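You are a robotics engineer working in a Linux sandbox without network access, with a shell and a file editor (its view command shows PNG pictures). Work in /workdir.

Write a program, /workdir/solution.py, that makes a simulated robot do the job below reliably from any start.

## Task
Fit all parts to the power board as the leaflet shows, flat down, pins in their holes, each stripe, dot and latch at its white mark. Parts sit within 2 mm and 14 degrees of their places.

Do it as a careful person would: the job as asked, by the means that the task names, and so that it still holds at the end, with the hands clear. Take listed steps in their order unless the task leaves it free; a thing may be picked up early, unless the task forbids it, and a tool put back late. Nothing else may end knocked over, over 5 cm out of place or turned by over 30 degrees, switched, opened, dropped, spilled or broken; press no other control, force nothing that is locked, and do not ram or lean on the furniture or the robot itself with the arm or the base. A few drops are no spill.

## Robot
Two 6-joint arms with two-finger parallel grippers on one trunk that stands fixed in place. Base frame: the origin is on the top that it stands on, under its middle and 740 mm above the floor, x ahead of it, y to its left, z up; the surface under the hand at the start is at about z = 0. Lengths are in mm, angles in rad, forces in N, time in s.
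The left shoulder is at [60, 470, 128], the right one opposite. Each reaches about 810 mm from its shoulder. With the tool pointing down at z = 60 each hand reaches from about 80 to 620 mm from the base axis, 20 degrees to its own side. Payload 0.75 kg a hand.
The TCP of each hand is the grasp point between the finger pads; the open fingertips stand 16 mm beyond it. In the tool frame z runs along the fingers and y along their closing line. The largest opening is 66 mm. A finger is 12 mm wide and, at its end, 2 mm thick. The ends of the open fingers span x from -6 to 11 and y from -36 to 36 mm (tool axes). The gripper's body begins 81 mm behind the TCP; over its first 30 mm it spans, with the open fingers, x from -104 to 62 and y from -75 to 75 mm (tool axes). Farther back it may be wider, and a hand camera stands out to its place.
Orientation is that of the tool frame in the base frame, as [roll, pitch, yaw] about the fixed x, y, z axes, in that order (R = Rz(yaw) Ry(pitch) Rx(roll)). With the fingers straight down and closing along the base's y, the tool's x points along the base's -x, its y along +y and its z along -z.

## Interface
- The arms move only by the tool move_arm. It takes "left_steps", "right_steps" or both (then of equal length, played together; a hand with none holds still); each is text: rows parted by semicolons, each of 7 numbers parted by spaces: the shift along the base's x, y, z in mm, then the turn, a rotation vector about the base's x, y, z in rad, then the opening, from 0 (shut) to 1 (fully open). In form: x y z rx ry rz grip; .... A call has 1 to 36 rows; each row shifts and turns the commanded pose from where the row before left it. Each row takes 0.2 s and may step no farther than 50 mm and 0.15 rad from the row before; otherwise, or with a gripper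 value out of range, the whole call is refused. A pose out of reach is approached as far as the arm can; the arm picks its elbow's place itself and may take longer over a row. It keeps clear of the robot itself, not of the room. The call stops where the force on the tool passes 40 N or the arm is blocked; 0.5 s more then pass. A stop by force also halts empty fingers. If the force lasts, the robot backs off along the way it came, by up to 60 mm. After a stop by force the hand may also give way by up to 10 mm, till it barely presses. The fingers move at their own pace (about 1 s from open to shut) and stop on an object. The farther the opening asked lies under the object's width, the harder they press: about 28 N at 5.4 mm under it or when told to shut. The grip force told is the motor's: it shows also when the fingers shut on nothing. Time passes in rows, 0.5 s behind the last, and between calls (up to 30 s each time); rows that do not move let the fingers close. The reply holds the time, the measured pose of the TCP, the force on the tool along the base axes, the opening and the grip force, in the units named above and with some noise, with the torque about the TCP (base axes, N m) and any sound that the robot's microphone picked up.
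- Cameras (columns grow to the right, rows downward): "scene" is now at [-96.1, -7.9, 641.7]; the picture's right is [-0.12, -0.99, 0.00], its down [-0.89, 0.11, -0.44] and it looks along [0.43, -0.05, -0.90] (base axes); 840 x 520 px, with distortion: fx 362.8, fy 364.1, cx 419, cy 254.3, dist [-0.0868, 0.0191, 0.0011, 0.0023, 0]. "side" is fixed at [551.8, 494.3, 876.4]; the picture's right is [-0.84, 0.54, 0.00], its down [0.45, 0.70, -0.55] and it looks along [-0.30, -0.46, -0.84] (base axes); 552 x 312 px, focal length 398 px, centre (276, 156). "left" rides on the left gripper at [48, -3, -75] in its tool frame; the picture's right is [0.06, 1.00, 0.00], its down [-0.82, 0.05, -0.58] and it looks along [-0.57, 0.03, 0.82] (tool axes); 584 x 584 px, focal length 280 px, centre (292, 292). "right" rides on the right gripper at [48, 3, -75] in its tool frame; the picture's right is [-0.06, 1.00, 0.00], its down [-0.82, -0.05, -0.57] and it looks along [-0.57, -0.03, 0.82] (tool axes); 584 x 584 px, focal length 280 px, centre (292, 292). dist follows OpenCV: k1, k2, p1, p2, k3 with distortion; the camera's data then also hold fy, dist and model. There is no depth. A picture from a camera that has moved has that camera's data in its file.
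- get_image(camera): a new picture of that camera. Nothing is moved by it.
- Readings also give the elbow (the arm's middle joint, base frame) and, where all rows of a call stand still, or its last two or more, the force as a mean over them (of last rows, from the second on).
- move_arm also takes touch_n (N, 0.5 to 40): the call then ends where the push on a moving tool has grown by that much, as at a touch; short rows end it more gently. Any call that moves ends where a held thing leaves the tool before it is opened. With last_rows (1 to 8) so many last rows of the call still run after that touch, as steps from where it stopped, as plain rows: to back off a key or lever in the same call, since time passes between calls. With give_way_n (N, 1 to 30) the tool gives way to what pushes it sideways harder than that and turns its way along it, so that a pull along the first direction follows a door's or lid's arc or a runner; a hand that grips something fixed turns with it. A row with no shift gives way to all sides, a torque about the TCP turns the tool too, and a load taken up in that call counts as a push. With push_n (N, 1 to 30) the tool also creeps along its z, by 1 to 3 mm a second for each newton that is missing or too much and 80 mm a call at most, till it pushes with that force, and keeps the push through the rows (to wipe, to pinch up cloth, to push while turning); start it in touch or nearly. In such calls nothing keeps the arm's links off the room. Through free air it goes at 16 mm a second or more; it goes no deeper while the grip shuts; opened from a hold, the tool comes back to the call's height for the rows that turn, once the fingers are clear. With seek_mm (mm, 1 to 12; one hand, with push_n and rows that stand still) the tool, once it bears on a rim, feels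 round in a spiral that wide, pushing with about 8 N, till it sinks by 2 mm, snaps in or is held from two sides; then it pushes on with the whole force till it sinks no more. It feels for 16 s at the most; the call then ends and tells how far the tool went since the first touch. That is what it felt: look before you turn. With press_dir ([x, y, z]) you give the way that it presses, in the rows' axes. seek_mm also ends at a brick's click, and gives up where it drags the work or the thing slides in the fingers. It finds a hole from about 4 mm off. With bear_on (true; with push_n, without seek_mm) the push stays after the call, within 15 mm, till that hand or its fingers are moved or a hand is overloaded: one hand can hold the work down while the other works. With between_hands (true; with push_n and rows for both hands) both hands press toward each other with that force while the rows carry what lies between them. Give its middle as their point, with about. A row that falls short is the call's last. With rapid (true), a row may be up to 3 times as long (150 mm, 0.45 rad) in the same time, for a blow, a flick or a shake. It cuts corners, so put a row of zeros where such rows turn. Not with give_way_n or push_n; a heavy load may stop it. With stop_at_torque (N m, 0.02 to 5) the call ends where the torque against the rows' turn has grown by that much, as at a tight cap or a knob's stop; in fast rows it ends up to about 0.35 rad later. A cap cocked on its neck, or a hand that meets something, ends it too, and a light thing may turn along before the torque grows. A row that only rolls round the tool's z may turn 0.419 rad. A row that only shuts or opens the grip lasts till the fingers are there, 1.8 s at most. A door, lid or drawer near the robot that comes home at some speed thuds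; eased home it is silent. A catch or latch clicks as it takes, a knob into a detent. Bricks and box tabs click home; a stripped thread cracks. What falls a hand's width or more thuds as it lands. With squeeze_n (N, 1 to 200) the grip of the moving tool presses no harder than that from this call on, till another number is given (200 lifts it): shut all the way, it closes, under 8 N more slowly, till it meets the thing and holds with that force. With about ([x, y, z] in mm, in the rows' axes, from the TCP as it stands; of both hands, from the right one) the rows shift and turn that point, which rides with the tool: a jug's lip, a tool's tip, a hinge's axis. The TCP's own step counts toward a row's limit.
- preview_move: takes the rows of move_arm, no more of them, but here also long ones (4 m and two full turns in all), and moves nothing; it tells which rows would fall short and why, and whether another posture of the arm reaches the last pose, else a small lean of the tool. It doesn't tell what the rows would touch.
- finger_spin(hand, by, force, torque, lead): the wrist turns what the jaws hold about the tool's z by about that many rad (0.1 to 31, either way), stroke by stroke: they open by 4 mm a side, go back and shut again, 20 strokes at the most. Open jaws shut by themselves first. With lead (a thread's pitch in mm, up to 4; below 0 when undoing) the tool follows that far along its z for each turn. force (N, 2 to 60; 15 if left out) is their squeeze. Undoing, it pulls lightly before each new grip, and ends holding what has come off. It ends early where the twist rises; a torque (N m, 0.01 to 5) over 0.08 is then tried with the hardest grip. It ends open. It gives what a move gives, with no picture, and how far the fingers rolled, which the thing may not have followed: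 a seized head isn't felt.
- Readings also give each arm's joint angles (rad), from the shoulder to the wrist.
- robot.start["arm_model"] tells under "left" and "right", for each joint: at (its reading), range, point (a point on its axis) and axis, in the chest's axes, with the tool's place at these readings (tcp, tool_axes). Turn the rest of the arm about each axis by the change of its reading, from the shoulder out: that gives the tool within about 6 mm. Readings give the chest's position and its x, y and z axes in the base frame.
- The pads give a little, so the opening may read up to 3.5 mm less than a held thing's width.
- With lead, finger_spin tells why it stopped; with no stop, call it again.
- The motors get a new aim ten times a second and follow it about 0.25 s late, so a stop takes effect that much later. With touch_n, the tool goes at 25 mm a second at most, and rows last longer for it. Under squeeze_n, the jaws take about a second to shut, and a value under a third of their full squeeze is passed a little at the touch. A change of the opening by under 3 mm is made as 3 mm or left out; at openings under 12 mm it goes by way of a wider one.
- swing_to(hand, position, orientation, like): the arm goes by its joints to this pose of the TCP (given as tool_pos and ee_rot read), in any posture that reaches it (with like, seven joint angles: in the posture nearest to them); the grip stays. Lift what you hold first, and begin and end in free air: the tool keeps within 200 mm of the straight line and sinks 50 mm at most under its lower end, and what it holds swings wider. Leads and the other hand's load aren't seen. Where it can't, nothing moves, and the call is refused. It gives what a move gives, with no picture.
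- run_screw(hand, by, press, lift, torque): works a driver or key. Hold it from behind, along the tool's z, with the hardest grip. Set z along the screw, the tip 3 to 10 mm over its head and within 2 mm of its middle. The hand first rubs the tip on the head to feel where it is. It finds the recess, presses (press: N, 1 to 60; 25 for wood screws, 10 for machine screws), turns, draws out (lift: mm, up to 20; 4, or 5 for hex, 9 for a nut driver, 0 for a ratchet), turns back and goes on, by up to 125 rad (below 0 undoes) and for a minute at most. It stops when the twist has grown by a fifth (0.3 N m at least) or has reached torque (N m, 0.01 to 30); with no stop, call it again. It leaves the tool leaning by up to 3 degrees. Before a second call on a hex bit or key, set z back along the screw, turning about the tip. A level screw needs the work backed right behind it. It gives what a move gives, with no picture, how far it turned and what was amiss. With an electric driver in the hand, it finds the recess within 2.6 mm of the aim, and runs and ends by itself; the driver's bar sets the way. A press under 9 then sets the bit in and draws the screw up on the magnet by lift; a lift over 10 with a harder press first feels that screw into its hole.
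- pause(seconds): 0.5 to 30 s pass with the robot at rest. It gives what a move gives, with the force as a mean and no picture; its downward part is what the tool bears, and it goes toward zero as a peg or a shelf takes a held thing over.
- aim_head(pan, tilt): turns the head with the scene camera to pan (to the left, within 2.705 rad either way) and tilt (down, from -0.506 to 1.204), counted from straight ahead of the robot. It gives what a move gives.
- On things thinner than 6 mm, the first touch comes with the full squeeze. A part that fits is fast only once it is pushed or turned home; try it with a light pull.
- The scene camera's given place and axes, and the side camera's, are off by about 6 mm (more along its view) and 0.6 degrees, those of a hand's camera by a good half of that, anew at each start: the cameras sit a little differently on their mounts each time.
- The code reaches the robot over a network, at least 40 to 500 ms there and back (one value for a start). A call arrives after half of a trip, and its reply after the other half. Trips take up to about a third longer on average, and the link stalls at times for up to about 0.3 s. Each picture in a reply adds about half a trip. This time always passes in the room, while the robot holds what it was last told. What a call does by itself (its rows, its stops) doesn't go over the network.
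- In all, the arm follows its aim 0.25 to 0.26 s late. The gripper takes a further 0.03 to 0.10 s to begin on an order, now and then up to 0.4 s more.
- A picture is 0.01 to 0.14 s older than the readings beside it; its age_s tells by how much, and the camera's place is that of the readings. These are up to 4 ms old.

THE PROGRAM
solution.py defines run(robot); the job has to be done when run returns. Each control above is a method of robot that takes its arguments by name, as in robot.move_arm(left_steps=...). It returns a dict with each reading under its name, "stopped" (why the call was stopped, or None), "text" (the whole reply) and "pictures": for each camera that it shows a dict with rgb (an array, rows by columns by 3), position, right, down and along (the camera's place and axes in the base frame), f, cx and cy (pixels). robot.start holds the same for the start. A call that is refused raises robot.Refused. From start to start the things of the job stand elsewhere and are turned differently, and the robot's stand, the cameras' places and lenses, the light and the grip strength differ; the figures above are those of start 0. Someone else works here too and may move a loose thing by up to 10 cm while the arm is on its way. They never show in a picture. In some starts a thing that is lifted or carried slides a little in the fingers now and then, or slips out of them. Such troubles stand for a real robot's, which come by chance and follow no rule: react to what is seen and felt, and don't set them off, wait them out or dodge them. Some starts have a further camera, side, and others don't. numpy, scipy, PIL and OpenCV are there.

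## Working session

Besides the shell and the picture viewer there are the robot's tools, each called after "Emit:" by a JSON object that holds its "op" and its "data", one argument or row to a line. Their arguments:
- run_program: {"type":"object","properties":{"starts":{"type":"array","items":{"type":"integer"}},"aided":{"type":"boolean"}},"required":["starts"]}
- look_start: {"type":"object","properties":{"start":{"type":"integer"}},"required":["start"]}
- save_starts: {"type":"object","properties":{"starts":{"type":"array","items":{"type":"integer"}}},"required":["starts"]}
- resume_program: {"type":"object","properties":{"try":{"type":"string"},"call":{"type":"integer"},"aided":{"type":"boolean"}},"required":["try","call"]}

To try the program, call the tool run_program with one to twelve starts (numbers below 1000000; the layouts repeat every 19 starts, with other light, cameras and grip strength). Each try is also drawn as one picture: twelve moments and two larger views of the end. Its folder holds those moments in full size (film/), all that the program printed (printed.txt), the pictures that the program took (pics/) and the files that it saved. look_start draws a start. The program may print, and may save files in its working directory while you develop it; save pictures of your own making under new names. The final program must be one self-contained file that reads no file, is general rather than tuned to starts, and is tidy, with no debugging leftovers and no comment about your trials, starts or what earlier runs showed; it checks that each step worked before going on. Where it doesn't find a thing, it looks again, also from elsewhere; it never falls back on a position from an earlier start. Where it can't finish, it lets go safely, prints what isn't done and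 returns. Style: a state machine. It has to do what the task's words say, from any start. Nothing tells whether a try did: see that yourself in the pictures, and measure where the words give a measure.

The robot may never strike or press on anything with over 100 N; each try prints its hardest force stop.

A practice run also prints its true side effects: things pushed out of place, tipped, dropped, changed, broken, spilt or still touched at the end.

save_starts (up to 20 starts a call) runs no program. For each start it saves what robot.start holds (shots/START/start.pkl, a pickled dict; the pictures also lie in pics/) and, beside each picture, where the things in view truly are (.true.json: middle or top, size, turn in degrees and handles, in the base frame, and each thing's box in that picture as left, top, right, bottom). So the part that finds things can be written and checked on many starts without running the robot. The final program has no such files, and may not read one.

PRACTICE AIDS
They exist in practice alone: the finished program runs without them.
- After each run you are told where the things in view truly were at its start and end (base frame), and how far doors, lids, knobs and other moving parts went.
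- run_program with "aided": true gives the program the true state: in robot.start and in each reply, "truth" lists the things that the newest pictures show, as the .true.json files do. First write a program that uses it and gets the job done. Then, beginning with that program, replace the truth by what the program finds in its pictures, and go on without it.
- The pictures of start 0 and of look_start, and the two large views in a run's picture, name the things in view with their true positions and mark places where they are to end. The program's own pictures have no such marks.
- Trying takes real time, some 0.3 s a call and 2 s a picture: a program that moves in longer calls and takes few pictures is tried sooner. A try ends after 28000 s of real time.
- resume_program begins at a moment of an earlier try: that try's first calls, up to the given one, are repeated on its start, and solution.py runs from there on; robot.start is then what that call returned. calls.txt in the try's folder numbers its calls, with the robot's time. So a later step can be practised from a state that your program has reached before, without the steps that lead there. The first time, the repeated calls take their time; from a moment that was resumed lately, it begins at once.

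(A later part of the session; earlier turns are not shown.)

Emit:
{"op": "run_program", "data": {
  "starts": [38,39,40,41,42,43,44,45,46,47,48,49]
}}

```text
start 38: the program ran to its end; ended at 297 s after 256 calls; force stops 0; side effects: none; picture: runs/025_start38/film.png
truly, at the start (base frame, mm): power board middle [310.0, 10.0, 19.0], turned -90.0 degrees; mains connector middle [134.0, 234.0, 5.0], turned -56.0 degrees; output connector middle [430.0, -326.0, 6.0], turned 178.0 degrees; backlight connector middle [94.0, -184.0, 5.0], turned -18.0 degrees; relay middle [70.0, 115.0, 10.0], turned -26.0 degrees; drum choke middle [164.0, -52.0, 14.0], turned -81.0 degrees; film capacitor middle [164.0, 124.0, 14.0], turned -134.0 degrees; film capacitor middle [314.0, 337.0, 9.0], turned -1.0 degrees; line choke middle [305.0, 245.0, 23.0], turned -90.0 degrees; small transformer middle [305.0, 191.0, 21.0], turned 90.0 degrees; large transformer middle [441.0, 122.0, 23.0], turned 29.0 degrees; small capacitor middle [174.0, -350.0, 7.0], turned 9.0 degrees; small capacitor middle [471.0, -191.0, 13.0], turned 84.0 degrees; small capacitor middle [447.0, -260.0, 15.0], turned 3.0 degrees; small capacitor middle [317.0, -326.0, 6.0], turned -163.0 degrees; heat sink middle [390.0, 302.0, 28.0], turned 0.0 degrees
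truly, at the end (base frame, mm): power board middle [310.0, 10.0, 19.0], turned -90.0 degrees; mains connector middle [134.0, 234.0, 5.0], turned -56.0 degrees; output connector middle [430.0, -326.0, 6.0], turned 178.0 degrees; backlight connector middle [94.0, -184.0, 5.0], turned -18.0 degrees; relay middle [70.0, 115.0, 10.0], turned -26.0 degrees; drum choke middle [164.0, -52.0, 14.0], turned -81.0 degrees; film capacitor middle [164.0, 124.0, 14.0], turned -134.0 degrees; film capacitor middle [314.0, 337.0, 9.0], turned -1.0 degrees; line choke middle [305.0, 245.0, 23.0], turned -90.0 degrees; small transformer middle [305.0, 191.0, 21.0], turned 90.0 degrees; large transformer middle [441.0, 122.0, 23.0], turned 29.0 degrees; small capacitor middle [174.0, -350.0, 7.0], turned 9.0 degrees; small capacitor middle [471.0, -191.0, 13.0], turned 84.0 degrees; small capacitor middle [447.0, -260.0, 15.0], turned 3.0 degrees; small capacitor middle [317.0, -326.0, 6.0], turned -163.0 degrees; heat sink middle [390.0, 302.0, 28.0], turned 0.0 degrees
fitted 0 setbacks 8 cpu 35 rss 151

start 39: the program ran to its end; ended at 1562 s after 866 calls; force stops 0; side effects: none; picture: runs/025_start39/film.png
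truly, at the start (base frame, mm): power board middle [360.0, -40.0, 19.0], turned -90.0 degrees; mains connector middle [185.0, 190.0, 5.0], turned -109.0 degrees; output connector middle [441.0, -329.0, 18.0], turned -90.0 degrees; backlight connector middle [261.0, -451.0, 5.0], turned -168.0 degrees; relay middle [173.0, 120.0, 10.0], turned -78.0 degrees; drum choke middle [240.0, -36.0, 15.0], turned -97.0 degrees; film capacitor middle [202.0, 41.0, 10.0], turned 71.0 degrees; film capacitor middle [355.0, 249.0, 22.0], turned 0.0 degrees; line choke middle [355.0, 195.0, 23.0], turned -90.0 degrees; small transformer middle [326.0, 137.0, 21.0], turned -123.0 degrees; large transformer middle [490.0, 137.0, 24.0], turned 146.0 degrees; small capacitor middle [152.0, -369.0, 7.0], turned 24.0 degrees; small capacitor middle [499.0, -116.0, 14.0], turned 103.0 degrees; small capacitor middle [470.0, -369.0, 8.0], turned -180.0 degrees; small capacitor middle [515.0, -325.0, 12.0], turned 66.0 degrees; heat sink middle [484.0, 244.0, 27.0], turned 103.0 degrees
truly, at the end (base frame, mm): power board middle [358.0, -39.0, 19.0], turned -90.0 degrees; mains connector middle [306.0, 61.0, 28.0], turned -90.0 degrees; output connector middle [391.0, -142.0, 28.0], turned -180.0 degrees; backlight connector middle [327.0, -143.0, 28.0], turned -179.0 degrees; relay middle [363.0, 22.0, 30.0], turned -89.0 degrees; drum choke middle [308.0, -66.0, 30.0], turned 87.0 degrees; film capacitor middle [349.0, 60.0, 32.0], turned 90.0 degrees; film capacitor middle [410.0, 21.0, 32.0], turned -90.0 degrees; line choke middle [398.0, 60.0, 33.0], turned 90.0 degrees; small transformer middle [312.0, 19.0, 31.0], turned -89.0 degrees; large transformer middle [357.0,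 -65.0, 35.0], turned -90.0 degrees; small capacitor middle [152.0, -369.0, 7.0], turned 24.0 degrees; small capacitor middle [409.0, -107.0, 32.0], turned -88.0 degrees; small capacitor middle [471.0, -367.0, 8.0], turned -177.0 degrees; small capacitor middle [519.0, -317.0, 6.0], turned 23.0 degrees; heat sink middle [480.0, 246.0, 27.0], turned 103.0 degrees
fitted 11 setbacks 12.0 cpu 102 rss 270

start 40: the program ran to its end; ended at 2995 s after 1633 calls; force stops 0; side effects: pb drum is still touched; picture: runs/025_start40/film.png
truly, at the start (base frame, mm): power board middle [360.0, 10.0, 19.0], turned -90.0 degrees; mains connector middle [204.0, 296.0, 8.0], turned -104.0 degrees; output connector middle [318.0, -269.0, 19.0], turned -11.0 degrees; backlight connector middle [188.0, -274.0, 5.0], turned -131.0 degrees; relay middle [270.0, 191.0, 20.0], turned 0.0 degrees; drum choke middle [218.0, 148.0, 14.0], turned 170.0 degrees; film capacitor middle [240.0, 16.0, 14.0], turned 80.0 degrees; film capacitor middle [355.0, 299.0, 22.0], turned 0.0 degrees; line choke middle [355.0, 245.0, 23.0], turned -90.0 degrees; small transformer middle [388.0, 198.0, 21.0], turned -90.0 degrees; large transformer middle [488.0, 194.0, 24.0], turned 108.0 degrees; small capacitor middle [209.0, -345.0, 7.0], turned -77.0 degrees; small capacitor middle [321.0, -178.0, 23.0], turned 0.0 degrees; small capacitor middle [355.0, -225.0, 22.0], turned 0.0 degrees; small capacitor middle [506.0, -316.0, 13.0], turned -175.0 degrees; heat sink middle [466.0, 361.0, 9.0], turned -24.0 degrees
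truly, at the end (base frame, mm): power board middle [358.0, 9.0, 19.0], turned -90.0 degrees; mains connector middle [307.0, 109.0, 28.0], turned -90.0 degrees; output connector middle [391.0, -94.0, 28.0], turned -180.0 degrees; backlight connector middle [326.0, -95.0, 28.0], turned -180.0 degrees; relay middle [363.0, 69.0, 30.0], turned -90.0 degrees; drum choke middle [313.0, -17.0, 54.0], turned -73.0 degrees; film capacitor middle [350.0, 108.0, 32.0], turned -90.0 degrees; film capacitor middle [410.0, 69.0, 32.0], turned -90.0 degrees; line choke middle [398.0, 108.0, 33.0], turned -94.0 degrees; small transformer middle [311.0, 67.0, 31.0], turned -90.0 degrees; large transformer middle [356.0, -16.0, 35.0], turned -90.0 degrees; small capacitor middle [307.0, -60.0, 32.0], turned 97.0 degrees; small capacitor middle [409.0, -60.0, 32.0], turned -92.0 degrees; small capacitor middle [376.0, -60.0, 32.0], turned -93.0 degrees; small capacitor middle [342.0, -60.0, 32.0], turned 88.0 degrees; heat sink middle [343.0, 25.0, 38.0], turned -90.0 degrees
fitted 12 setbacks 13.5 cpu 165 rss 267

start 41: the program ran to its end; ended at 787 s after 606 calls; force stops 0; side effects: pb drum is still touched; picture: runs/025_start41/film.png
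truly, at the start (base frame, mm): power board middle [310.0, 10.0, 19.0], turned -90.0 degrees; mains connector middle [196.0, 336.0, 8.0], turned 179.0 degrees; output connector middle [312.0, -328.0, 6.0], turned 11.0 degrees; backlight connector middle [188.0, -410.0, 5.0], turned -10.0 degrees; relay middle [180.0, 195.0, 20.0], turned 35.0 degrees; drum choke middle [180.0, 36.0, 14.0], turned 37.0 degrees; film capacitor middle [155.0, 337.0, 10.0], turned 107.0 degrees; film capacitor middle [344.0, 260.0, 20.0], turned 177.0 degrees; line choke middle [305.0, 245.0, 23.0], turned -90.0 degrees; small transformer middle [438.0, -69.0, 19.0], turned -34.0 degrees; large transformer middle [438.0, 42.0, 23.0], turned 135.0 degrees; small capacitor middle [94.0, -193.0, 7.0], turned 110.0 degrees; small capacitor middle [357.0, -175.0, 23.0], turned -174.0 degrees; small capacitor middle [442.0, -292.0, 14.0], turned 45.0 degrees; small capacitor middle [364.0, -285.0, 23.0], turned -106.0 degrees; heat sink middle [314.0, 364.0, 9.0], turned 16.0 degrees
truly, at the end (base frame, mm): power board middle [310.0, 10.0, 19.0], turned -90.0 degrees; mains connector middle [259.0, 110.0, 28.0], turned -90.0 degrees; output connector middle [342.0, -94.0, 28.0], turned -180.0 degrees; backlight connector middle [278.0, -94.0, 28.0], turned 179.0 degrees; relay middle [180.0, 196.0, 19.0], turned 26.0 degrees; drum choke middle [314.0, 192.0, 38.0], turned -130.0 degrees; film capacitor middle [154.0, 339.0, 10.0], turned 107.0 degrees; film capacitor middle [343.0, 259.0, 20.0], turned 177.0 degrees; line choke middle [305.0, 245.0, 23.0], turned -90.0 degrees; small transformer middle [438.0, -69.0, 19.0], turned -34.0 degrees; large transformer middle [438.0, 42.0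, 23.0], turned 135.0 degrees; small capacitor middle [94.0, -193.0, 7.0], turned 110.0 degrees; small capacitor middle [357.0, -175.0, 23.0], turned -174.0 degrees; heat sink middle [314.0, 364.0, 9.0], turned 16.0 degrees; heat sink middle [392.0, -171.0, 28.0], turned -90.0 degrees; large capacitor middle [452.0, 295.0, 20.0], turned -90.0 degrees
fitted 3 setbacks 10.0 cpu 69 rss 267

start 42: the program ran to its end; ended at 3015 s after 1931 calls; force stops 0; side effects: none; picture: runs/025_start42/film.png
truly, at the start (base frame, mm): power board middle [360.0, -40.0, 19.0], turned -90.0 degrees; mains connector middle [252.0, 295.0, 6.0], turned -166.0 degrees; output connector middle [498.0, -323.0, 13.0], turned -124.0 degrees; backlight connector middle [299.0, -399.0, 5.0], turned -90.0 degrees; relay middle [121.0, 151.0, 10.0], turned 130.0 degrees; drum choke middle [195.0, -227.0, 7.0], turned -165.0 degrees; film capacitor middle [219.0, 73.0, 14.0], turned 9.0 degrees; film capacitor middle [355.0, 249.0, 22.0], turned 0.0 degrees; line choke middle [355.0, 195.0, 23.0], turned -90.0 degrees; small transformer middle [484.0, -28.0, 19.0], turned 166.0 degrees; large transformer middle [517.0, 178.0, 20.0], turned 30.0 degrees; small capacitor middle [150.0, -301.0, 7.0], turned -38.0 degrees; small capacitor middle [520.0, 37.0, 6.0], turned 151.0 degrees; small capacitor middle [355.0, -275.0, 22.0], turned 0.0 degrees; small capacitor middle [343.0, -431.0, 7.0], turned 92.0 degrees; heat sink middle [410.0, 308.0, 9.0], turned 179.0 degrees
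truly, at the end (base frame, mm): power board middle [360.0, -40.0, 19.0], turned -90.0 degrees; mains connector middle [309.0, 59.0, 28.0], turned -90.0 degrees; output connector middle [392.0, -144.0, 28.0], turned -180.0 degrees; backlight connector middle [328.0, -144.0, 28.0], turned 179.0 degrees; relay middle [366.0, 20.0, 30.0], turned -90.0 degrees; drum choke middle [310.0, -67.0, 30.0], turned 87.0 degrees; film capacitor middle [352.0, 59.0, 32.0], turned 90.0 degrees; film capacitor middle [412.0, 20.0, 32.0], turned 91.0 degrees; line choke middle [400.0, 59.0, 33.0], turned 90.0 degrees; small transformer middle [314.0, 17.0, 31.0], turned -90.0 degrees; large transformer middle [357.0, -67.0, 35.0], turned -90.0 degrees; small capacitor middle [343.0, -109.0, 32.0], turned 89.0 degrees; small capacitor middle [377.0, -109.0, 32.0], turned -88.0 degrees; small capacitor middle [410.0, -110.0, 32.0], turned -86.0 degrees; small capacitor middle [308.0, -109.0, 32.0], turned 89.0 degrees; heat sink middle [344.0, -25.0, 38.0], turned -90.0 degrees
All parts are fitted.
fitted 17 setbacks 14.5 cpu 176 rss 267

start 43: the program ran to its end; ended at 3158 s after 1711 calls; force stops 0; side effects: none; picture: runs/025_start43/film.png
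truly, at the start (base frame, mm): power board middle [360.0, -40.0, 19.0], turned -90.0 degrees; mains connector middle [223.0, 183.0, 14.0], turned -135.0 degrees; output connector middle [492.0, -270.0, 13.0], turned 106.0 degrees; backlight connector middle [196.0, -355.0, 5.0], turned 150.0 degrees; relay middle [204.0, 307.0, 8.0], turned 43.0 degrees; drum choke middle [238.0, -181.0, 14.0], turned -45.0 degrees; film capacitor middle [227.0, -42.0, 14.0], turned 74.0 degrees; film capacitor middle [355.0, 249.0, 22.0], turned 0.0 degrees; line choke middle [353.0, 302.0, 11.0], turned -86.0 degrees; small transformer middle [355.0, 141.0, 21.0], turned 90.0 degrees; large transformer middle [482.0, 150.0, 25.0], turned -42.0 degrees; small capacitor middle [155.0, -273.0, 7.0], turned 163.0 degrees; small capacitor middle [482.0, -202.0, 17.0], turned 77.0 degrees; small capacitor middle [525.0, -319.0, 6.0], turned 176.0 degrees; small capacitor middle [398.0, -323.0, 23.0], turned -45.0 degrees; heat sink middle [445.0, 320.0, 9.0], turned 173.0 degrees
truly, at the end (base frame, mm): power board middle [361.0, -40.0, 19.0], turned -90.0 degrees; mains connector middle [311.0, 60.0, 28.0], turned -90.0 degrees; output connector middle [393.0, -145.0, 28.0], turned 179.0 degrees; backlight connector middle [329.0, -144.0, 28.0], turned -180.0 degrees; relay middle [367.0, 20.0, 30.0], turned -90.0 degrees; drum choke middle [311.0, -67.0, 30.0], turned 91.0 degrees; film capacitor middle [353.0, 58.0, 32.0], turned -90.0 degrees; film capacitor middle [413.0, 20.0, 32.0], turned -90.0 degrees; line choke middle [401.0, 59.0, 33.0], turned -90.0 degrees; small transformer middle [315.0, 18.0, 31.0], turned -90.0 degrees; large transformer middle [359.0, -67.0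, 35.0], turned -90.0 degrees; small capacitor middle [343.0, -110.0, 32.0], turned 90.0 degrees; small capacitor middle [412.0, -109.0, 32.0], turned -89.0 degrees; small capacitor middle [310.0, -109.0, 32.0], turned 93.0 degrees; small capacitor middle [378.0, -110.0, 32.0], turned -86.0 degrees; heat sink middle [345.0, -24.0, 38.0], turned -89.0 degrees
All parts are fitted.
fitted 17 setbacks 15.5 cpu 172 rss 274

start 44: the program ran to its end; ended at 2332 s after 1614 calls; force stops 0; side effects: pb small b is still touched; picture: runs/025_start44/film.png
truly, at the start (base frame, mm): power board middle [360.0, -40.0, 19.0], turned -90.0 degrees; mains connector middle [245.0, 66.0, 13.0], turned -43.0 degrees; output connector middle [488.0, -375.0, 5.0], turned -166.0 degrees; backlight connector middle [230.0, -267.0, 18.0], turned -24.0 degrees; relay middle [227.0, 115.0, 18.0], turned 12.0 degrees; drum choke middle [225.0, -124.0, 14.0], turned 81.0 degrees; film capacitor middle [161.0, 87.0, 6.0], turned -166.0 degrees; film capacitor middle [468.0, 286.0, 13.0], turned 30.0 degrees; line choke middle [355.0, 195.0, 23.0], turned -90.0 degrees; small transformer middle [458.0, 145.0, 21.0], turned -54.0 degrees; large transformer middle [484.0, 68.0, 23.0], turned -105.0 degrees; small capacitor middle [234.0, -371.0, 6.0], turned 30.0 degrees; small capacitor middle [355.0, -221.0, 22.0], turned -90.0 degrees; small capacitor middle [481.0, -333.0, 17.0], turned 83.0 degrees; small capacitor middle [414.0, -336.0, 23.0], turned 180.0 degrees; heat sink middle [362.0, 285.0, 16.0], turned 180.0 degrees
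truly, at the end (base frame, mm): power board middle [359.0, -40.0, 19.0], turned -90.0 degrees; mains connector middle [308.0, 60.0, 28.0], turned -89.0 degrees; output connector middle [392.0, -144.0, 28.0], turned 180.0 degrees; backlight connector middle [328.0, -144.0, 28.0], turned -180.0 degrees; relay middle [365.0, 20.0, 30.0], turned -90.0 degrees; drum choke middle [309.0, -66.0, 30.0], turned 87.0 degrees; film capacitor middle [351.0, 59.0, 32.0], turned -90.0 degrees; film capacitor middle [411.0, 20.0, 32.0], turned -90.0 degrees; line choke middle [398.0, 59.0, 33.0], turned 90.0 degrees; small transformer middle [312.0, 17.0, 31.0], turned -89.0 degrees; large transformer middle [357.0, -66.0, 35.0], turned -90.0 degrees; small capacitor middle [234.0, -371.0, 6.0], turned 30.0 degrees; small capacitor middle [410.0, -105.0, 56.0], turned -87.0 degrees; small capacitor middle [486.0, -333.0, 17.0], turned 86.0 degrees; small capacitor middle [414.0, -336.0, 22.0], turned -180.0 degrees; heat sink middle [362.0, 288.0, 15.0], turned -180.0 degrees
fitted 10 setbacks 14.5 cpu 128 rss 267

start 45: the program ran to its end; ended at 2891 s after 1784 calls; force stops 1, the hardest at 40 N; side effects: none; picture: runs/025_start45/film.png
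truly, at the start (base frame, mm): power board middle [310.0, 10.0, 19.0], turned -90.0 degrees; mains connector middle [142.0, 327.0, 6.0], turned 107.0 degrees; output connector middle [429.0, -329.0, 6.0], turned -5.0 degrees; backlight connector middle [203.0, -342.0, 5.0], turned 47.0 degrees; relay middle [169.0, 73.0, 18.0], turned -14.0 degrees; drum choke middle [126.0, 14.0, 7.0], turned -141.0 degrees; film capacitor middle [156.0, -61.0, 12.0], turned -9.0 degrees; film capacitor middle [460.0, 281.0, 14.0], turned -84.0 degrees; line choke middle [305.0, 245.0, 23.0], turned -90.0 degrees; small transformer middle [366.0, 173.0, 21.0], turned -1.0 degrees; large transformer middle [432.0, 194.0, 25.0], turned 160.0 degrees; small capacitor middle [133.0, -244.0, 7.0], turned 29.0 degrees; small capacitor middle [420.0, 130.0, 15.0], turned -30.0 degrees; small capacitor middle [393.0, -321.0, 7.0], turned 83.0 degrees; small capacitor middle [469.0, -236.0, 6.0], turned 16.0 degrees; heat sink middle [390.0, 302.0, 28.0], turned 0.0 degrees
truly, at the end (base frame, mm): power board middle [308.0, 11.0, 19.0], turned -90.0 degrees; mains connector middle [256.0, 111.0, 28.0], turned -88.0 degrees; output connector middle [340.0, -93.0, 28.0], turned -180.0 degrees; backlight connector middle [277.0, -93.0, 28.0], turned -180.0 degrees; relay middle [313.0, 72.0, 30.0], turned -90.0 degrees; drum choke middle [258.0, -16.0, 30.0], turned -93.0 degrees; film capacitor middle [299.0, 110.0, 32.0], turned 91.0 degrees; film capacitor middle [359.0, 72.0, 32.0], turned -89.0 degrees; line choke middle [347.0, 110.0, 33.0], turned 91.0 degrees; small transformer middle [262.0, 68.0, 31.0], turned -89.0 degrees; large transformer middle [305.0, -14.0, 35.0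], turned -90.0 degrees; small capacitor middle [291.0, -58.0, 32.0], turned 98.0 degrees; small capacitor middle [359.0, -68.0, 31.0], turned 148.0 degrees; small capacitor middle [257.0, -59.0, 32.0], turned 99.0 degrees; small capacitor middle [326.0, -57.0, 32.0], turned -87.0 degrees; heat sink middle [292.0, 27.0, 38.0], turned -89.0 degrees
fitted 16 setbacks 12.5 cpu 169 rss 265

start 46: the program ran to its end; ended at 3156 s after 2206 calls; force stops 0; side effects: none; picture: runs/025_start46/film.png
truly, at the start (base frame, mm): power board middle [253.0, -42.0, 19.0], turned -159.0 degrees; mains connector middle [155.0, 126.0, 7.0], turned 93.0 degrees; output connector middle [324.0, -379.0, 6.0], turned 17.0 degrees; backlight connector middle [222.0, -409.0, 5.0], turned 8.0 degrees; relay middle [50.0, 79.0, 10.0], turned 26.0 degrees; drum choke middle [145.0, -220.0, 6.0], turned -87.0 degrees; film capacitor middle [153.0, 273.0, 11.0], turned 0.0 degrees; film capacitor middle [390.0, 301.0, 12.0], turned -174.0 degrees; line choke middle [470.0, 259.0, 12.0], turned 94.0 degrees; small transformer middle [453.0, 128.0, 19.0], turned -13.0 degrees; large transformer middle [390.0, 141.0, 25.0], turned -90.0 degrees; small capacitor middle [94.0, -291.0, 7.0], turned 17.0 degrees; small capacitor middle [451.0, -16.0, 14.0], turned -108.0 degrees; small capacitor middle [281.0, -366.0, 11.0], turned 172.0 degrees; small capacitor middle [470.0, -323.0, 10.0], turned -140.0 degrees; heat sink middle [354.0, 306.0, 9.0], turned -20.0 degrees
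truly, at the end (base frame, mm): power board middle [252.0, -42.0, 19.0], turned -159.0 degrees; mains connector middle [327.0, 41.0, 28.0], turned -159.0 degrees; output connector middle [167.0, -110.0, 28.0], turned 111.0 degrees; backlight connector middle [144.0, -50.0, 28.0], turned 111.0 degrees; relay middle [310.0, -27.0, 30.0], turned -159.0 degrees; drum choke middle [209.0, -5.0, 30.0], turned 23.0 degrees; film capacitor middle [326.0, -69.0, 32.0], turned -159.0 degrees; film capacitor middle [341.0, 1.0, 32.0], turned -159.0 degrees; line choke middle [358.0, -44.0, 33.0], turned 21.0 degrees; small transformer middle [289.0, 21.0, 31.0], turned -159.0 degrees; large transformer middle [227.0, -50.0, 35.0], turned -159.0 degrees; small capacitor middle [206.0, -115.0, 32.0], turned -155.0 degrees; small capacitor middle [194.0, -83.0, 32.0], turned -156.0 degrees; small capacitor middle [181.0, -51.0, 32.0], turned 18.0 degrees; small capacitor middle [169.0, -20.0, 32.0], turned 21.0 degrees; heat sink middle [261.0, -22.0, 38.0], turned -158.0 degrees
fitted 14 setbacks 21.0 cpu 190 rss 267

start 47: the program ran to its end; ended at 2727 s after 1577 calls; force stops 0; side effects: none; picture: runs/025_start47/film.png
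truly, at the start (base frame, mm): power board middle [310.0, 10.0, 19.0], turned -90.0 degrees; mains connector middle [202.0, 356.0, 9.0], turned 0.0 degrees; output connector middle [471.0, -290.0, 9.0], turned -73.0 degrees; backlight connector middle [125.0, -336.0, 5.0], turned 50.0 degrees; relay middle [98.0, 258.0, 10.0], turned -8.0 degrees; drum choke middle [82.0, -107.0, 7.0], turned 25.0 degrees; film capacitor middle [165.0, 16.0, 14.0], turned -17.0 degrees; film capacitor middle [305.0, 299.0, 22.0], turned 0.0 degrees; line choke middle [305.0, 245.0, 23.0], turned -90.0 degrees; small transformer middle [305.0, 191.0, 21.0], turned 90.0 degrees; large transformer middle [437.0, 181.0, 25.0], turned -47.0 degrees; small capacitor middle [228.0, -327.0, 6.0], turned -1.0 degrees; small capacitor middle [421.0, -76.0, 14.0], turned -139.0 degrees; small capacitor middle [305.0, -225.0, 22.0], turned 0.0 degrees; small capacitor middle [268.0, -315.0, 12.0], turned 169.0 degrees; heat sink middle [390.0, 302.0, 28.0], turned 0.0 degrees
truly, at the end (base frame, mm): power board middle [309.0, 11.0, 19.0], turned -90.0 degrees; mains connector middle [259.0, 111.0, 28.0], turned -90.0 degrees; output connector middle [342.0, -93.0, 28.0], turned -180.0 degrees; backlight connector middle [277.0, -94.0, 28.0], turned -180.0 degrees; relay middle [315.0, 71.0, 30.0], turned -90.0 degrees; drum choke middle [259.0, -16.0, 30.0], turned -89.0 degrees; film capacitor middle [301.0, 109.0, 32.0], turned 90.0 degrees; film capacitor middle [361.0, 71.0, 32.0], turned -90.0 degrees; line choke middle [349.0, 110.0, 33.0], turned 90.0 degrees; small transformer middle [263.0, 69.0, 31.0], turned -90.0 degrees; large transformer middle [307.0, -15.0, 35.0],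 turned -90.0 degrees; small capacitor middle [259.0, -58.0, 32.0], turned 90.0 degrees; small capacitor middle [360.0, -58.0, 32.0], turned -95.0 degrees; small capacitor middle [326.0, -58.0, 32.0], turned -86.0 degrees; small capacitor middle [293.0, -58.0, 32.0], turned 84.0 degrees; heat sink middle [293.0, 27.0, 38.0], turned -90.0 degrees
fitted 16 setbacks 19.5 cpu 193 rss 267

start 48: the program ran to its end; ended at 292 s after 256 calls; force stops 0; side effects: none; picture: runs/025_start48/film.png
truly, at the start (base frame, mm): power board middle [310.0, 10.0, 19.0], turned -90.0 degrees; mains connector middle [130.0, 87.0, 6.0], turned 80.0 degrees; output connector middle [447.0, -238.0, 13.0], turned -172.0 degrees; backlight connector middle [172.0, -242.0, 14.0], turned -82.0 degrees; relay middle [143.0, 239.0, 10.0], turned 8.0 degrees; drum choke middle [207.0, -38.0, 14.0], turned -117.0 degrees; film capacitor middle [108.0, -12.0, 6.0], turned 30.0 degrees; film capacitor middle [450.0, 291.0, 14.0], turned -146.0 degrees; line choke middle [305.0, 245.0, 23.0], turned -90.0 degrees; small transformer middle [427.0, 68.0, 19.0], turned -88.0 degrees; large transformer middle [390.0, 191.0, 25.0], turned -90.0 degrees; small capacitor middle [253.0, -387.0, 7.0], turned -141.0 degrees; small capacitor middle [443.0, -67.0, 14.0], turned -52.0 degrees; small capacitor middle [342.0, -269.0, 23.0], turned -180.0 degrees; small capacitor middle [381.0, -270.0, 23.0], turned -143.0 degrees; heat sink middle [404.0, 358.0, 9.0], turned -159.0 degrees
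truly, at the end (base frame, mm): power board middle [310.0, 10.0, 19.0], turned -90.0 degrees; mains connector middle [130.0, 87.0, 6.0], turned 80.0 degrees; output connector middle [447.0, -238.0, 13.0], turned -172.0 degrees; backlight connector middle [172.0, -242.0, 14.0], turned -82.0 degrees; relay middle [143.0, 239.0, 10.0], turned 8.0 degrees; drum choke middle [207.0, -38.0, 14.0], turned -117.0 degrees; film capacitor middle [108.0, -12.0, 6.0], turned 30.0 degrees; line choke middle [305.0, 245.0, 23.0], turned -90.0 degrees; small transformer middle [427.0, 68.0, 19.0], turned -88.0 degrees; large transformer middle [390.0, 191.0, 25.0], turned -90.0 degrees; small capacitor middle [253.0, -387.0, 7.0], turned -141.0 degrees; small capacitor middle [443.0, -67.0, 14.0], turned -52.0 degrees; small capacitor middle [342.0, -269.0, 23.0], turned -180.0 degrees; small capacitor middle [381.0, -270.0, 23.0], turned -143.0 degrees; heat sink middle [426.0, -38.0, 17.0], turned 107.0 degrees; large capacitor middle [330.0, 304.0, 30.0], turned 174.0 degrees
fitted 0 setbacks 8 cpu 35 rss 152

start 49: the program ran to its end; ended at 2834 s after 1684 calls; force stops 0; side effects: pb small a is still touched; picture: runs/025_start49/film.png
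truly, at the start (base frame, mm): power board middle [360.0, -40.0, 19.0], turned -90.0 degrees; mains connector middle [118.0, 158.0, 5.0], turned -74.0 degrees; output connector middle [499.0, -310.0, 13.0], turned 127.0 degrees; backlight connector middle [293.0, -415.0, 5.0], turned -4.0 degrees; relay middle [197.0, 209.0, 10.0], turned -5.0 degrees; drum choke middle [157.0, -165.0, 7.0], turned -156.0 degrees; film capacitor middle [194.0, 168.0, 9.0], turned 41.0 degrees; film capacitor middle [309.0, 272.0, 20.0], turned 93.0 degrees; line choke middle [355.0, 195.0, 23.0], turned -90.0 degrees; small transformer middle [429.0, 137.0, 21.0], turned -110.0 degrees; large transformer middle [517.0, 24.0, 20.0], turned 152.0 degrees; small capacitor middle [227.0, -265.0, 17.0], turned -89.0 degrees; small capacitor middle [474.0, -173.0, 14.0], turned -8.0 degrees; small capacitor middle [318.0, -333.0, 23.0], turned 0.0 degrees; small capacitor middle [483.0, -388.0, 7.0], turned 168.0 degrees; heat sink middle [440.0, 251.0, 28.0], turned 0.0 degrees
truly, at the end (base frame, mm): power board middle [359.0, -39.0, 19.0], turned -90.0 degrees; mains connector middle [308.0, 61.0, 28.0], turned -90.0 degrees; output connector middle [392.0, -143.0, 28.0], turned -179.0 degrees; backlight connector middle [328.0, -142.0, 28.0], turned -179.0 degrees; relay middle [365.0, 21.0, 30.0], turned -90.0 degrees; drum choke middle [309.0, -65.0, 30.0], turned 87.0 degrees; film capacitor middle [351.0, 61.0, 32.0], turned -90.0 degrees; film capacitor middle [412.0, 21.0, 32.0], turned 90.0 degrees; line choke middle [399.0, 60.0, 33.0], turned 90.0 degrees; small transformer middle [313.0, 20.0, 31.0], turned -90.0 degrees; large transformer middle [357.0, -64.0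, 35.0], turned -90.0 degrees; small capacitor middle [376.0, -107.0, 39.0], turned -85.0 degrees; small capacitor middle [410.0, -107.0, 32.0], turned -80.0 degrees; small capacitor middle [343.0, -108.0, 32.0], turned 88.0 degrees; small capacitor middle [309.0, -107.0, 32.0], turned 91.0 degrees; heat sink middle [343.0, -22.0, 38.0], turned -90.0 degrees
fitted 15 setbacks 11.5 cpu 159 rss 267
```

```bash
cd /workdir
cat > dev/sb.sh <<'E'
#!/bin/bash
for d in /workdir/runs/$1_start${2:-*}; do echo "$(basename $d) $(grep ' == ' $d/out.txt | tail -1 | cut -d' ' -f1,3-)"; awk '/ == /{pl=$4} /SETBACK|CRASH/{$2=""; gsub(/; the commanded.*/,""); printf "%s[%s]; ",substr($0,1,70),pl} / == (shun|review)/{printf "%s %s[%s]; ",$1,$3,pl} END{print ""}' $d/out.txt | sed -E 's/ +/ /g; s/the pins did not drop in/nodrop/g; s/it does not sit right/nosit/g'; done
E
chmod +x dev/sb.sh; dev/sb.sh 025
```

```text
025_start38 228 calibrate  t=266 cpu=31 real=533
32 calibrate the arm could not be measured[t=5]; 64 calibrate the arm could not be measured[t=42]; 96 calibrate the arm could not be measured[t=77]; 128 calibrate the arm could not be measured[t=113]; 160 calibrate the arm could not be measured[t=152]; 192 calibrate the arm could not be measured[t=191]; 224 calibrate the arm could not be measured[t=229]; 256 calibrate the arm could not be measured[t=266]; 
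025_start39 866 grasp C3 t=1562 cpu=102 real=3590
817 grasp no way to grip it[C3]; 824 grasp no way to grip it[C3]; 831 grasp no way to grip it[C3]; 838 grasp no way to grip it[C3]; 845 grasp no way to grip it[C3]; 852 grasp no way to grip it[C3]; 859 grasp no way to grip it[C3]; 866 grasp no way to grip it[C3]; 
025_start40 1566 insert L2 t=2918 cpu=162 real=5808
293 grasp it is not where it was[L2]; 300 shun[L2]; 833 check nosit[C2]; 1325 review[Q1]; 1493 insert no straight way[L2]; 1563 insert no straight way[L2]; 1633 insert no straight way[L2]; 
025_start41 572 stand L2 t=751 cpu=68 real=1728
345 stand no straight way[L2]; 383 stand no straight way[L2]; 420 stand no straight way[L2]; 457 stand no straight way[L2]; 494 stand no straight way[L2]; 532 stand no straight way[L2]; 569 stand no straight way[L2]; 606 stand no straight way[L2]; 
025_start42 1930 finish C3 t=3008 cpu=176 real=5385
470 check nosit[K1]; 983 stand nodrop[C3]; 1054 stand no straight way[C3]; 1125 stand no straight way[C3]; 1195 stand no straight way[C3]; 1837 review[Q1]; 1880 review[Q1]; 1910 review[C3]; 
025_start43 1710 finish Q1 t=3153 cpu=172 real=5183
510 check nosit[K1]; 691 shun[CX1]; 703 shun[CX1]; 1563 carry the arm fell short[Q1]; 1613 review[Q1]; 1644 review[Q1]; 1672 review[C5]; 1710 review[Q1]; 
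025_start44 1526 insert C2 t=2246 cpu=126 real=4990
238 check nosit[CN2]; 923 check nosit[C2]; 1031 stand nodrop[C2]; 1194 check nosit[C2]; 1229 check nosit[C2]; 1448 insert nodrop[C2]; 1614 insert nodrop[C2]; 
025_start45 1725 insert C2 t=2830 cpu=167 real=5946
166 shun[CN2]; 1000 grasp stopped in row 1 (right hand): the force on the tool passe[C2]; 1649 review[Q1]; 1684 review[C5]; 
025_start46 2171 insert C4 t=3120 cpu=188 real=5962
1020 check nosit[C2]; 1186 check nosit[C3]; 1333 check nosit[C3]; 1571 grasp no way to grip it[C5]; 1578 grasp no way to grip it[C5]; 1585 grasp no way to grip it[C5]; 1592 grasp no way to grip it[C5]; 1726 stand nodrop[C5]; 2136 review[Q1]; 
025_start47 1577 search Q1 t=2726 cpu=193 real=4702
995 insert nodrop[C2]; 1088 check nosit[C4]; 1387 review[Q1]; 1423 shun[Q1]; 1435 shun[Q1]; 1447 shun[Q1]; 
025_start48 228 calibrate  t=258 cpu=32 real=488
32 calibrate the arm could not be measured[t=5]; 64 calibrate the arm could not be measured[t=42]; 96 calibrate the arm could not be measured[t=78]; 128 calibrate the arm could not be measured[t=116]; 160 calibrate the arm could not be measured[t=151]; 192 calibrate the arm could not be measured[t=186]; 224 calibrate the arm could not be measured[t=222]; 256 calibrate the arm could not be measured[t=258]; 
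025_start49 1683 draw_out C3 t=2833 cpu=159 real=5996
1175 check nosit[C4]; 1459 insert nodrop[C1]; 1610 review[Q1]; 1635 review[L2]; 
```

```bash
cd /workdir/dev; export PYTHONPATH=.:$PYTHONPATH; sed -n 60,219p ../src/20_board.py; head -5 ../runs/025_start38/out.txt; python3 rv.py 025_start38 half 6 8 10 12 14 16 18 20
```

```text
}
FRAMES = {
    'mains connector': (18, 12), 'output connector': (28, 12), 'backlight connector': (22, 12),
    'relay': (21, 18), 'line choke': (24, 19), 'film capacitor': (28, 13),
    'large transformer': (34, 32), 'small transformer': (22, 22), 'heat sink': (36, 20),
}
RINGS = {'drum choke': 8.5, 'small capacitor': 8.5, 'bulk capacitor': 14.5}
TABS = {'mains connector': (-3, 6, 3, 9.5), 'output connector': (-3, 6, 3, 9.5),
        'backlight connector': (-3, 6, 3, 9.5), 'relay': (-13.5, -6, -10.5, 6)}
DOTS = {'large transformer': (-8, -18.2), 'small transformer': (-5, -13.2)}


def corners_of(x0, y0, x1, y1):
    return [(x0, y0), (x1, y0), (x1, y1), (x0, y1)]


class Print:
    """The white print of the board, drawn from its list of places, and its match to pictures."""
    HALF = BOARD_HALF + 12

    def __init__(self):
        step = 0.1
        sheet = np.full([2 * round(h / step) + 1 for h in self.HALF[::-1]], 200, np.uint8)
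        keys, self.letters = [], [(x, -69, 0) for x in range(-36, 29, 8)]

        def fill(T, outline, value):
            points = (carry(T, np.c_[outline, np.zeros(len(outline))])[:, :2] + self.HALF) / step
            cv2.fillPoly(sheet, [np.round(points * 16).astype(np.int32)], value, cv2.LINE_8, 4)

        def disc(centre, radius, start=0.0, end=2 * np.pi):
            angles = np.linspace(start, end, 60)
            return np.add(centre, radius * np.c_[np.cos(angles), np.sin(angles)])

        fill(pose(), corners_of(*-BOARD_HALF, *BOARD_HALF), 50)
        for place in PLACES:
            T, kind, spots = place.pose, place.kind, list(PINS[place.kind])
            if kind in FRAMES:
                half = np.array(FRAMES[kind]) / 2
                fill(T, corners_of(*(-half - 0.3), *(half + 0.3)), 250)
                fill(T, corners_of(*(-half + 0.4), *(half - 0.4)), 50)
                spots += corners_of(*-half, *half)
            else:
                fill(T, disc((0, 0), RINGS[kind] + 0.3), 250)
                fill(T, disc((0, 0), RINGS[kind] - 0.4), 50)
                if kind != 'drum choke':
                    fill(T, disc((0, 0), RINGS[kind], np.pi / 2, 1.5 * np.pi), 250)
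                    spots += [(0, RINGS[kind]), (0, -RINGS[kind])]
            if kind in TABS:
                fill(T, corners_of(*TABS[kind]), 250)
            if kind in DOTS:
                fill(T, disc(DOTS[kind], 1.6), 250)
            for pin in PINS[kind]:
                fill(T, disc(pin, 1.8), 200)
                fill(T, disc(pin, 0.9), 15)
            keys += list(carry(T, np.c_[spots, np.zeros(len(spots))]))
            below = abs(T[1, :2]) @ FRAMES[kind] / 2 if kind in FRAMES else RINGS[kind]
            self.letters.append(T[:3, 3] + (1.5, -below - 4.0, 0))
        self.keys = np.array(keys)
        self.middles = np.array([place.pose[:3, 3] for place in PLACES])
        sheet = sheet.astype(np.float32)
        self.sheets = {n * step: cv2.GaussianBlur(sheet, (0, 0), 2.5 + 0.35 * n)[::n, ::n].copy()
                       for n in (5, 10, 30)}

    def learn(self, views, board):
        """Adds the lettering, as these views show it, to the marks: it stays in sight as the board fills."""
        blue = mosaic(views, board, self.HALF, 0.5, lambda flat: flat[..., 2])
        brown, white = np.percentile(blue[40:-40, 40:-40], (50, 99))
        for key in self.letters:
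            x, y = np.round((key[:2] + self.HALF) / 0.5).astype(int)
            window = np.s_[y - 7:y + 7, x - 13:x + 14]
            self.sheets[0.5][window] = 50 + 200 * (blue[window] - brown) / (white - brown)
        self.keys, self.letters = np.vstack([self.keys, *self.letters]), []

    @staticmethod
    def whiteness(rgb):
        """0 on the board's brown, 1 on all that is white, grey or blue."""
        rgb = cv2.GaussianBlur(rgb.astype(np.float32), (0, 0), 0.6) + 6
        return np.clip((rgb[..., 2] / rgb[..., 0] - 0.4) / 0.4, 0, 1)

    def search(self, view, guess, reach, angles, scales=(1.0,)):
        """The best fit of the whole print near a guess: its score, pose and apparent scale."""
        step, best = 3.0, (-1.0, guess, 1.0)
        sheet, image = self.sheets[step], self.whiteness(view.rgb)
        for angle, scale in itertools.product(angles, scales):
            plane = guess @ pose(rz(angle))
            flat, valid = view.flatten(image, plane, (self.HALF + reach) * scale, step * scale / 2)
            flat[~valid] = 0.5
            scores = cv2.matchTemplate(cv2.pyrDown(flat), sheet, cv2.TM_CCOEFF_NORMED)
            _, score, _, at = cv2.minMaxLoc(scores)
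            if score > best[0]:
                shift = (np.array(at) * step - reach) * scale
                best = (score, plane @ pose(p=(*shift, 0)), scale)
        return best

    def marks(self, view, board, coarse, reach):
        """Points of the print and the pixels where they show, sought within reach of their guess."""
        step, radius, keys = (1.0, 17, self.middles) if coarse else (0.5, 9, self.keys)
        blue = view.rgb[..., 2].astype(np.float32)
        if coarse:
            blue = cv2.GaussianBlur(blue, (0, 0), 0.8)
        slack = math.ceil(reach / step)
        flat, valid = view.flatten(blue, board, self.HALF + slack * step, step)
        points, found = [], []
        for key in keys:
            x, y = np.round((key[:2] + self.HALF) / step).astype(int) - radius
            side = 2 * radius + 1
            window = np.s_[y:y + side + 2 * slack, x:x + side + 2 * slack]
            if not valid[y + slack:y + slack + side, x + slack:x + slack + side].all():
                continue
            scores = cv2.matchTemplate(flat[window], self.sheets[step][y:y + side, x:x + side],
                                       cv2.TM_CCOEFF_NORMED)
            _, score, _, (i, j) = cv2.minMaxLoc(scores)
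            if score < (0.5 if coarse else 0.75) or not (0 < i < 2 * slack and 0 < j < 2 * slack):
                continue
            peak = [0.5 * (a - c) / min(a - 2 * b + c, -1e-6)
                    for a, b, c in (scores[j, i - 1:i + 2], scores[j - 1:j + 2, i])]
            points.append(key)
            found.append(key + [*((np.array([i, j]) + peak - slack) * step), 0])
        if not points:
            return np.zeros((0, 3)), np.zeros((0, 2))
        return np.array(points), view.project(carry(board, found))

    def register(self, view, board, doubt):
        """Moves the view's camera, within its doubt (mm, rad), so that the print fits the picture.

        Gives the points of the print that fit and their pixels."""
        prior = view.pose
        stages = [(True, 9), (True, 4)] * (doubt[0] > 4) + [(False, 3)] + [(False, 1.5)]
        x = np.zeros(6)
        for coarse, reach in stages:
            points, pixels = self.marks(view, board, coarse, reach)
            if len(points) < 4:
                view.pose = prior
                return points[:0], pixels[:0]
            world, noise = carry(board, points), 1.5 if coarse else 0.3

            def misses(x):
                return view.project(world, prior @ small(x)) - pixels

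            x = least_squares(lambda x: np.r_[misses(x).ravel() / noise, x / np.repeat(doubt, 3)], x,
                              loss='soft_l1', x_scale=np.repeat([1, 0.005], 3), ftol=1e-4).x
            view.pose = prior @ small(x)
        good = np.linalg.norm(misses(x), axis=1) < 1.0
        return points[good], pixels[good]

    def track(self, view, board, near, reach):
        """The board's pose, slid so that its print fits the view near this point, and how many marks fit."""
        points, pixels = self.marks(view, board, False, reach)
        if len(points) < 3:
            return board, 0
        points = carry(board, points)
        misses, levers = (view.ground(pixels, BOARD_Z) - points)[:, :2], np.cross(EZ, points - near)[:, :2]
        A = np.concatenate([np.broadcast_to(np.eye(2), (len(points), 2, 2)), levers[..., None]], 2)
        weights, x = 1 / (0.2 ** 2 + (0.004 * lengths(levers)) ** 2), np.r_[np.median(misses, axis=0), 0]
        for width in (1.5, 0.8, 0.5, 0.4):
            trust = weights / (1 + (lengths(A @ x - misses) / width) ** 2) ** 2
            x = np.linalg.solve(np.einsum('n,nki,nkj->ij', trust, A, A) + np.diag([1, 1, 1e4]),
                                np.einsum('n,nki,nk->i', trust, A, misses))
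        slide = pose(rz(x[2]), near + (*x[:2], 0)) @ pose(p=-near)
        return slide @ board, int((lengths(A @ x - misses) < 0.6).sum())
0 == prepare  t=0 cpu=1 real=0
4 == calibrate  t=5 cpu=1 real=9
32 SETBACK calibrate the arm could not be measured
32 == recover  t=38 cpu=5 real=86
32 == prepare  t=38 cpu=5 real=86
```

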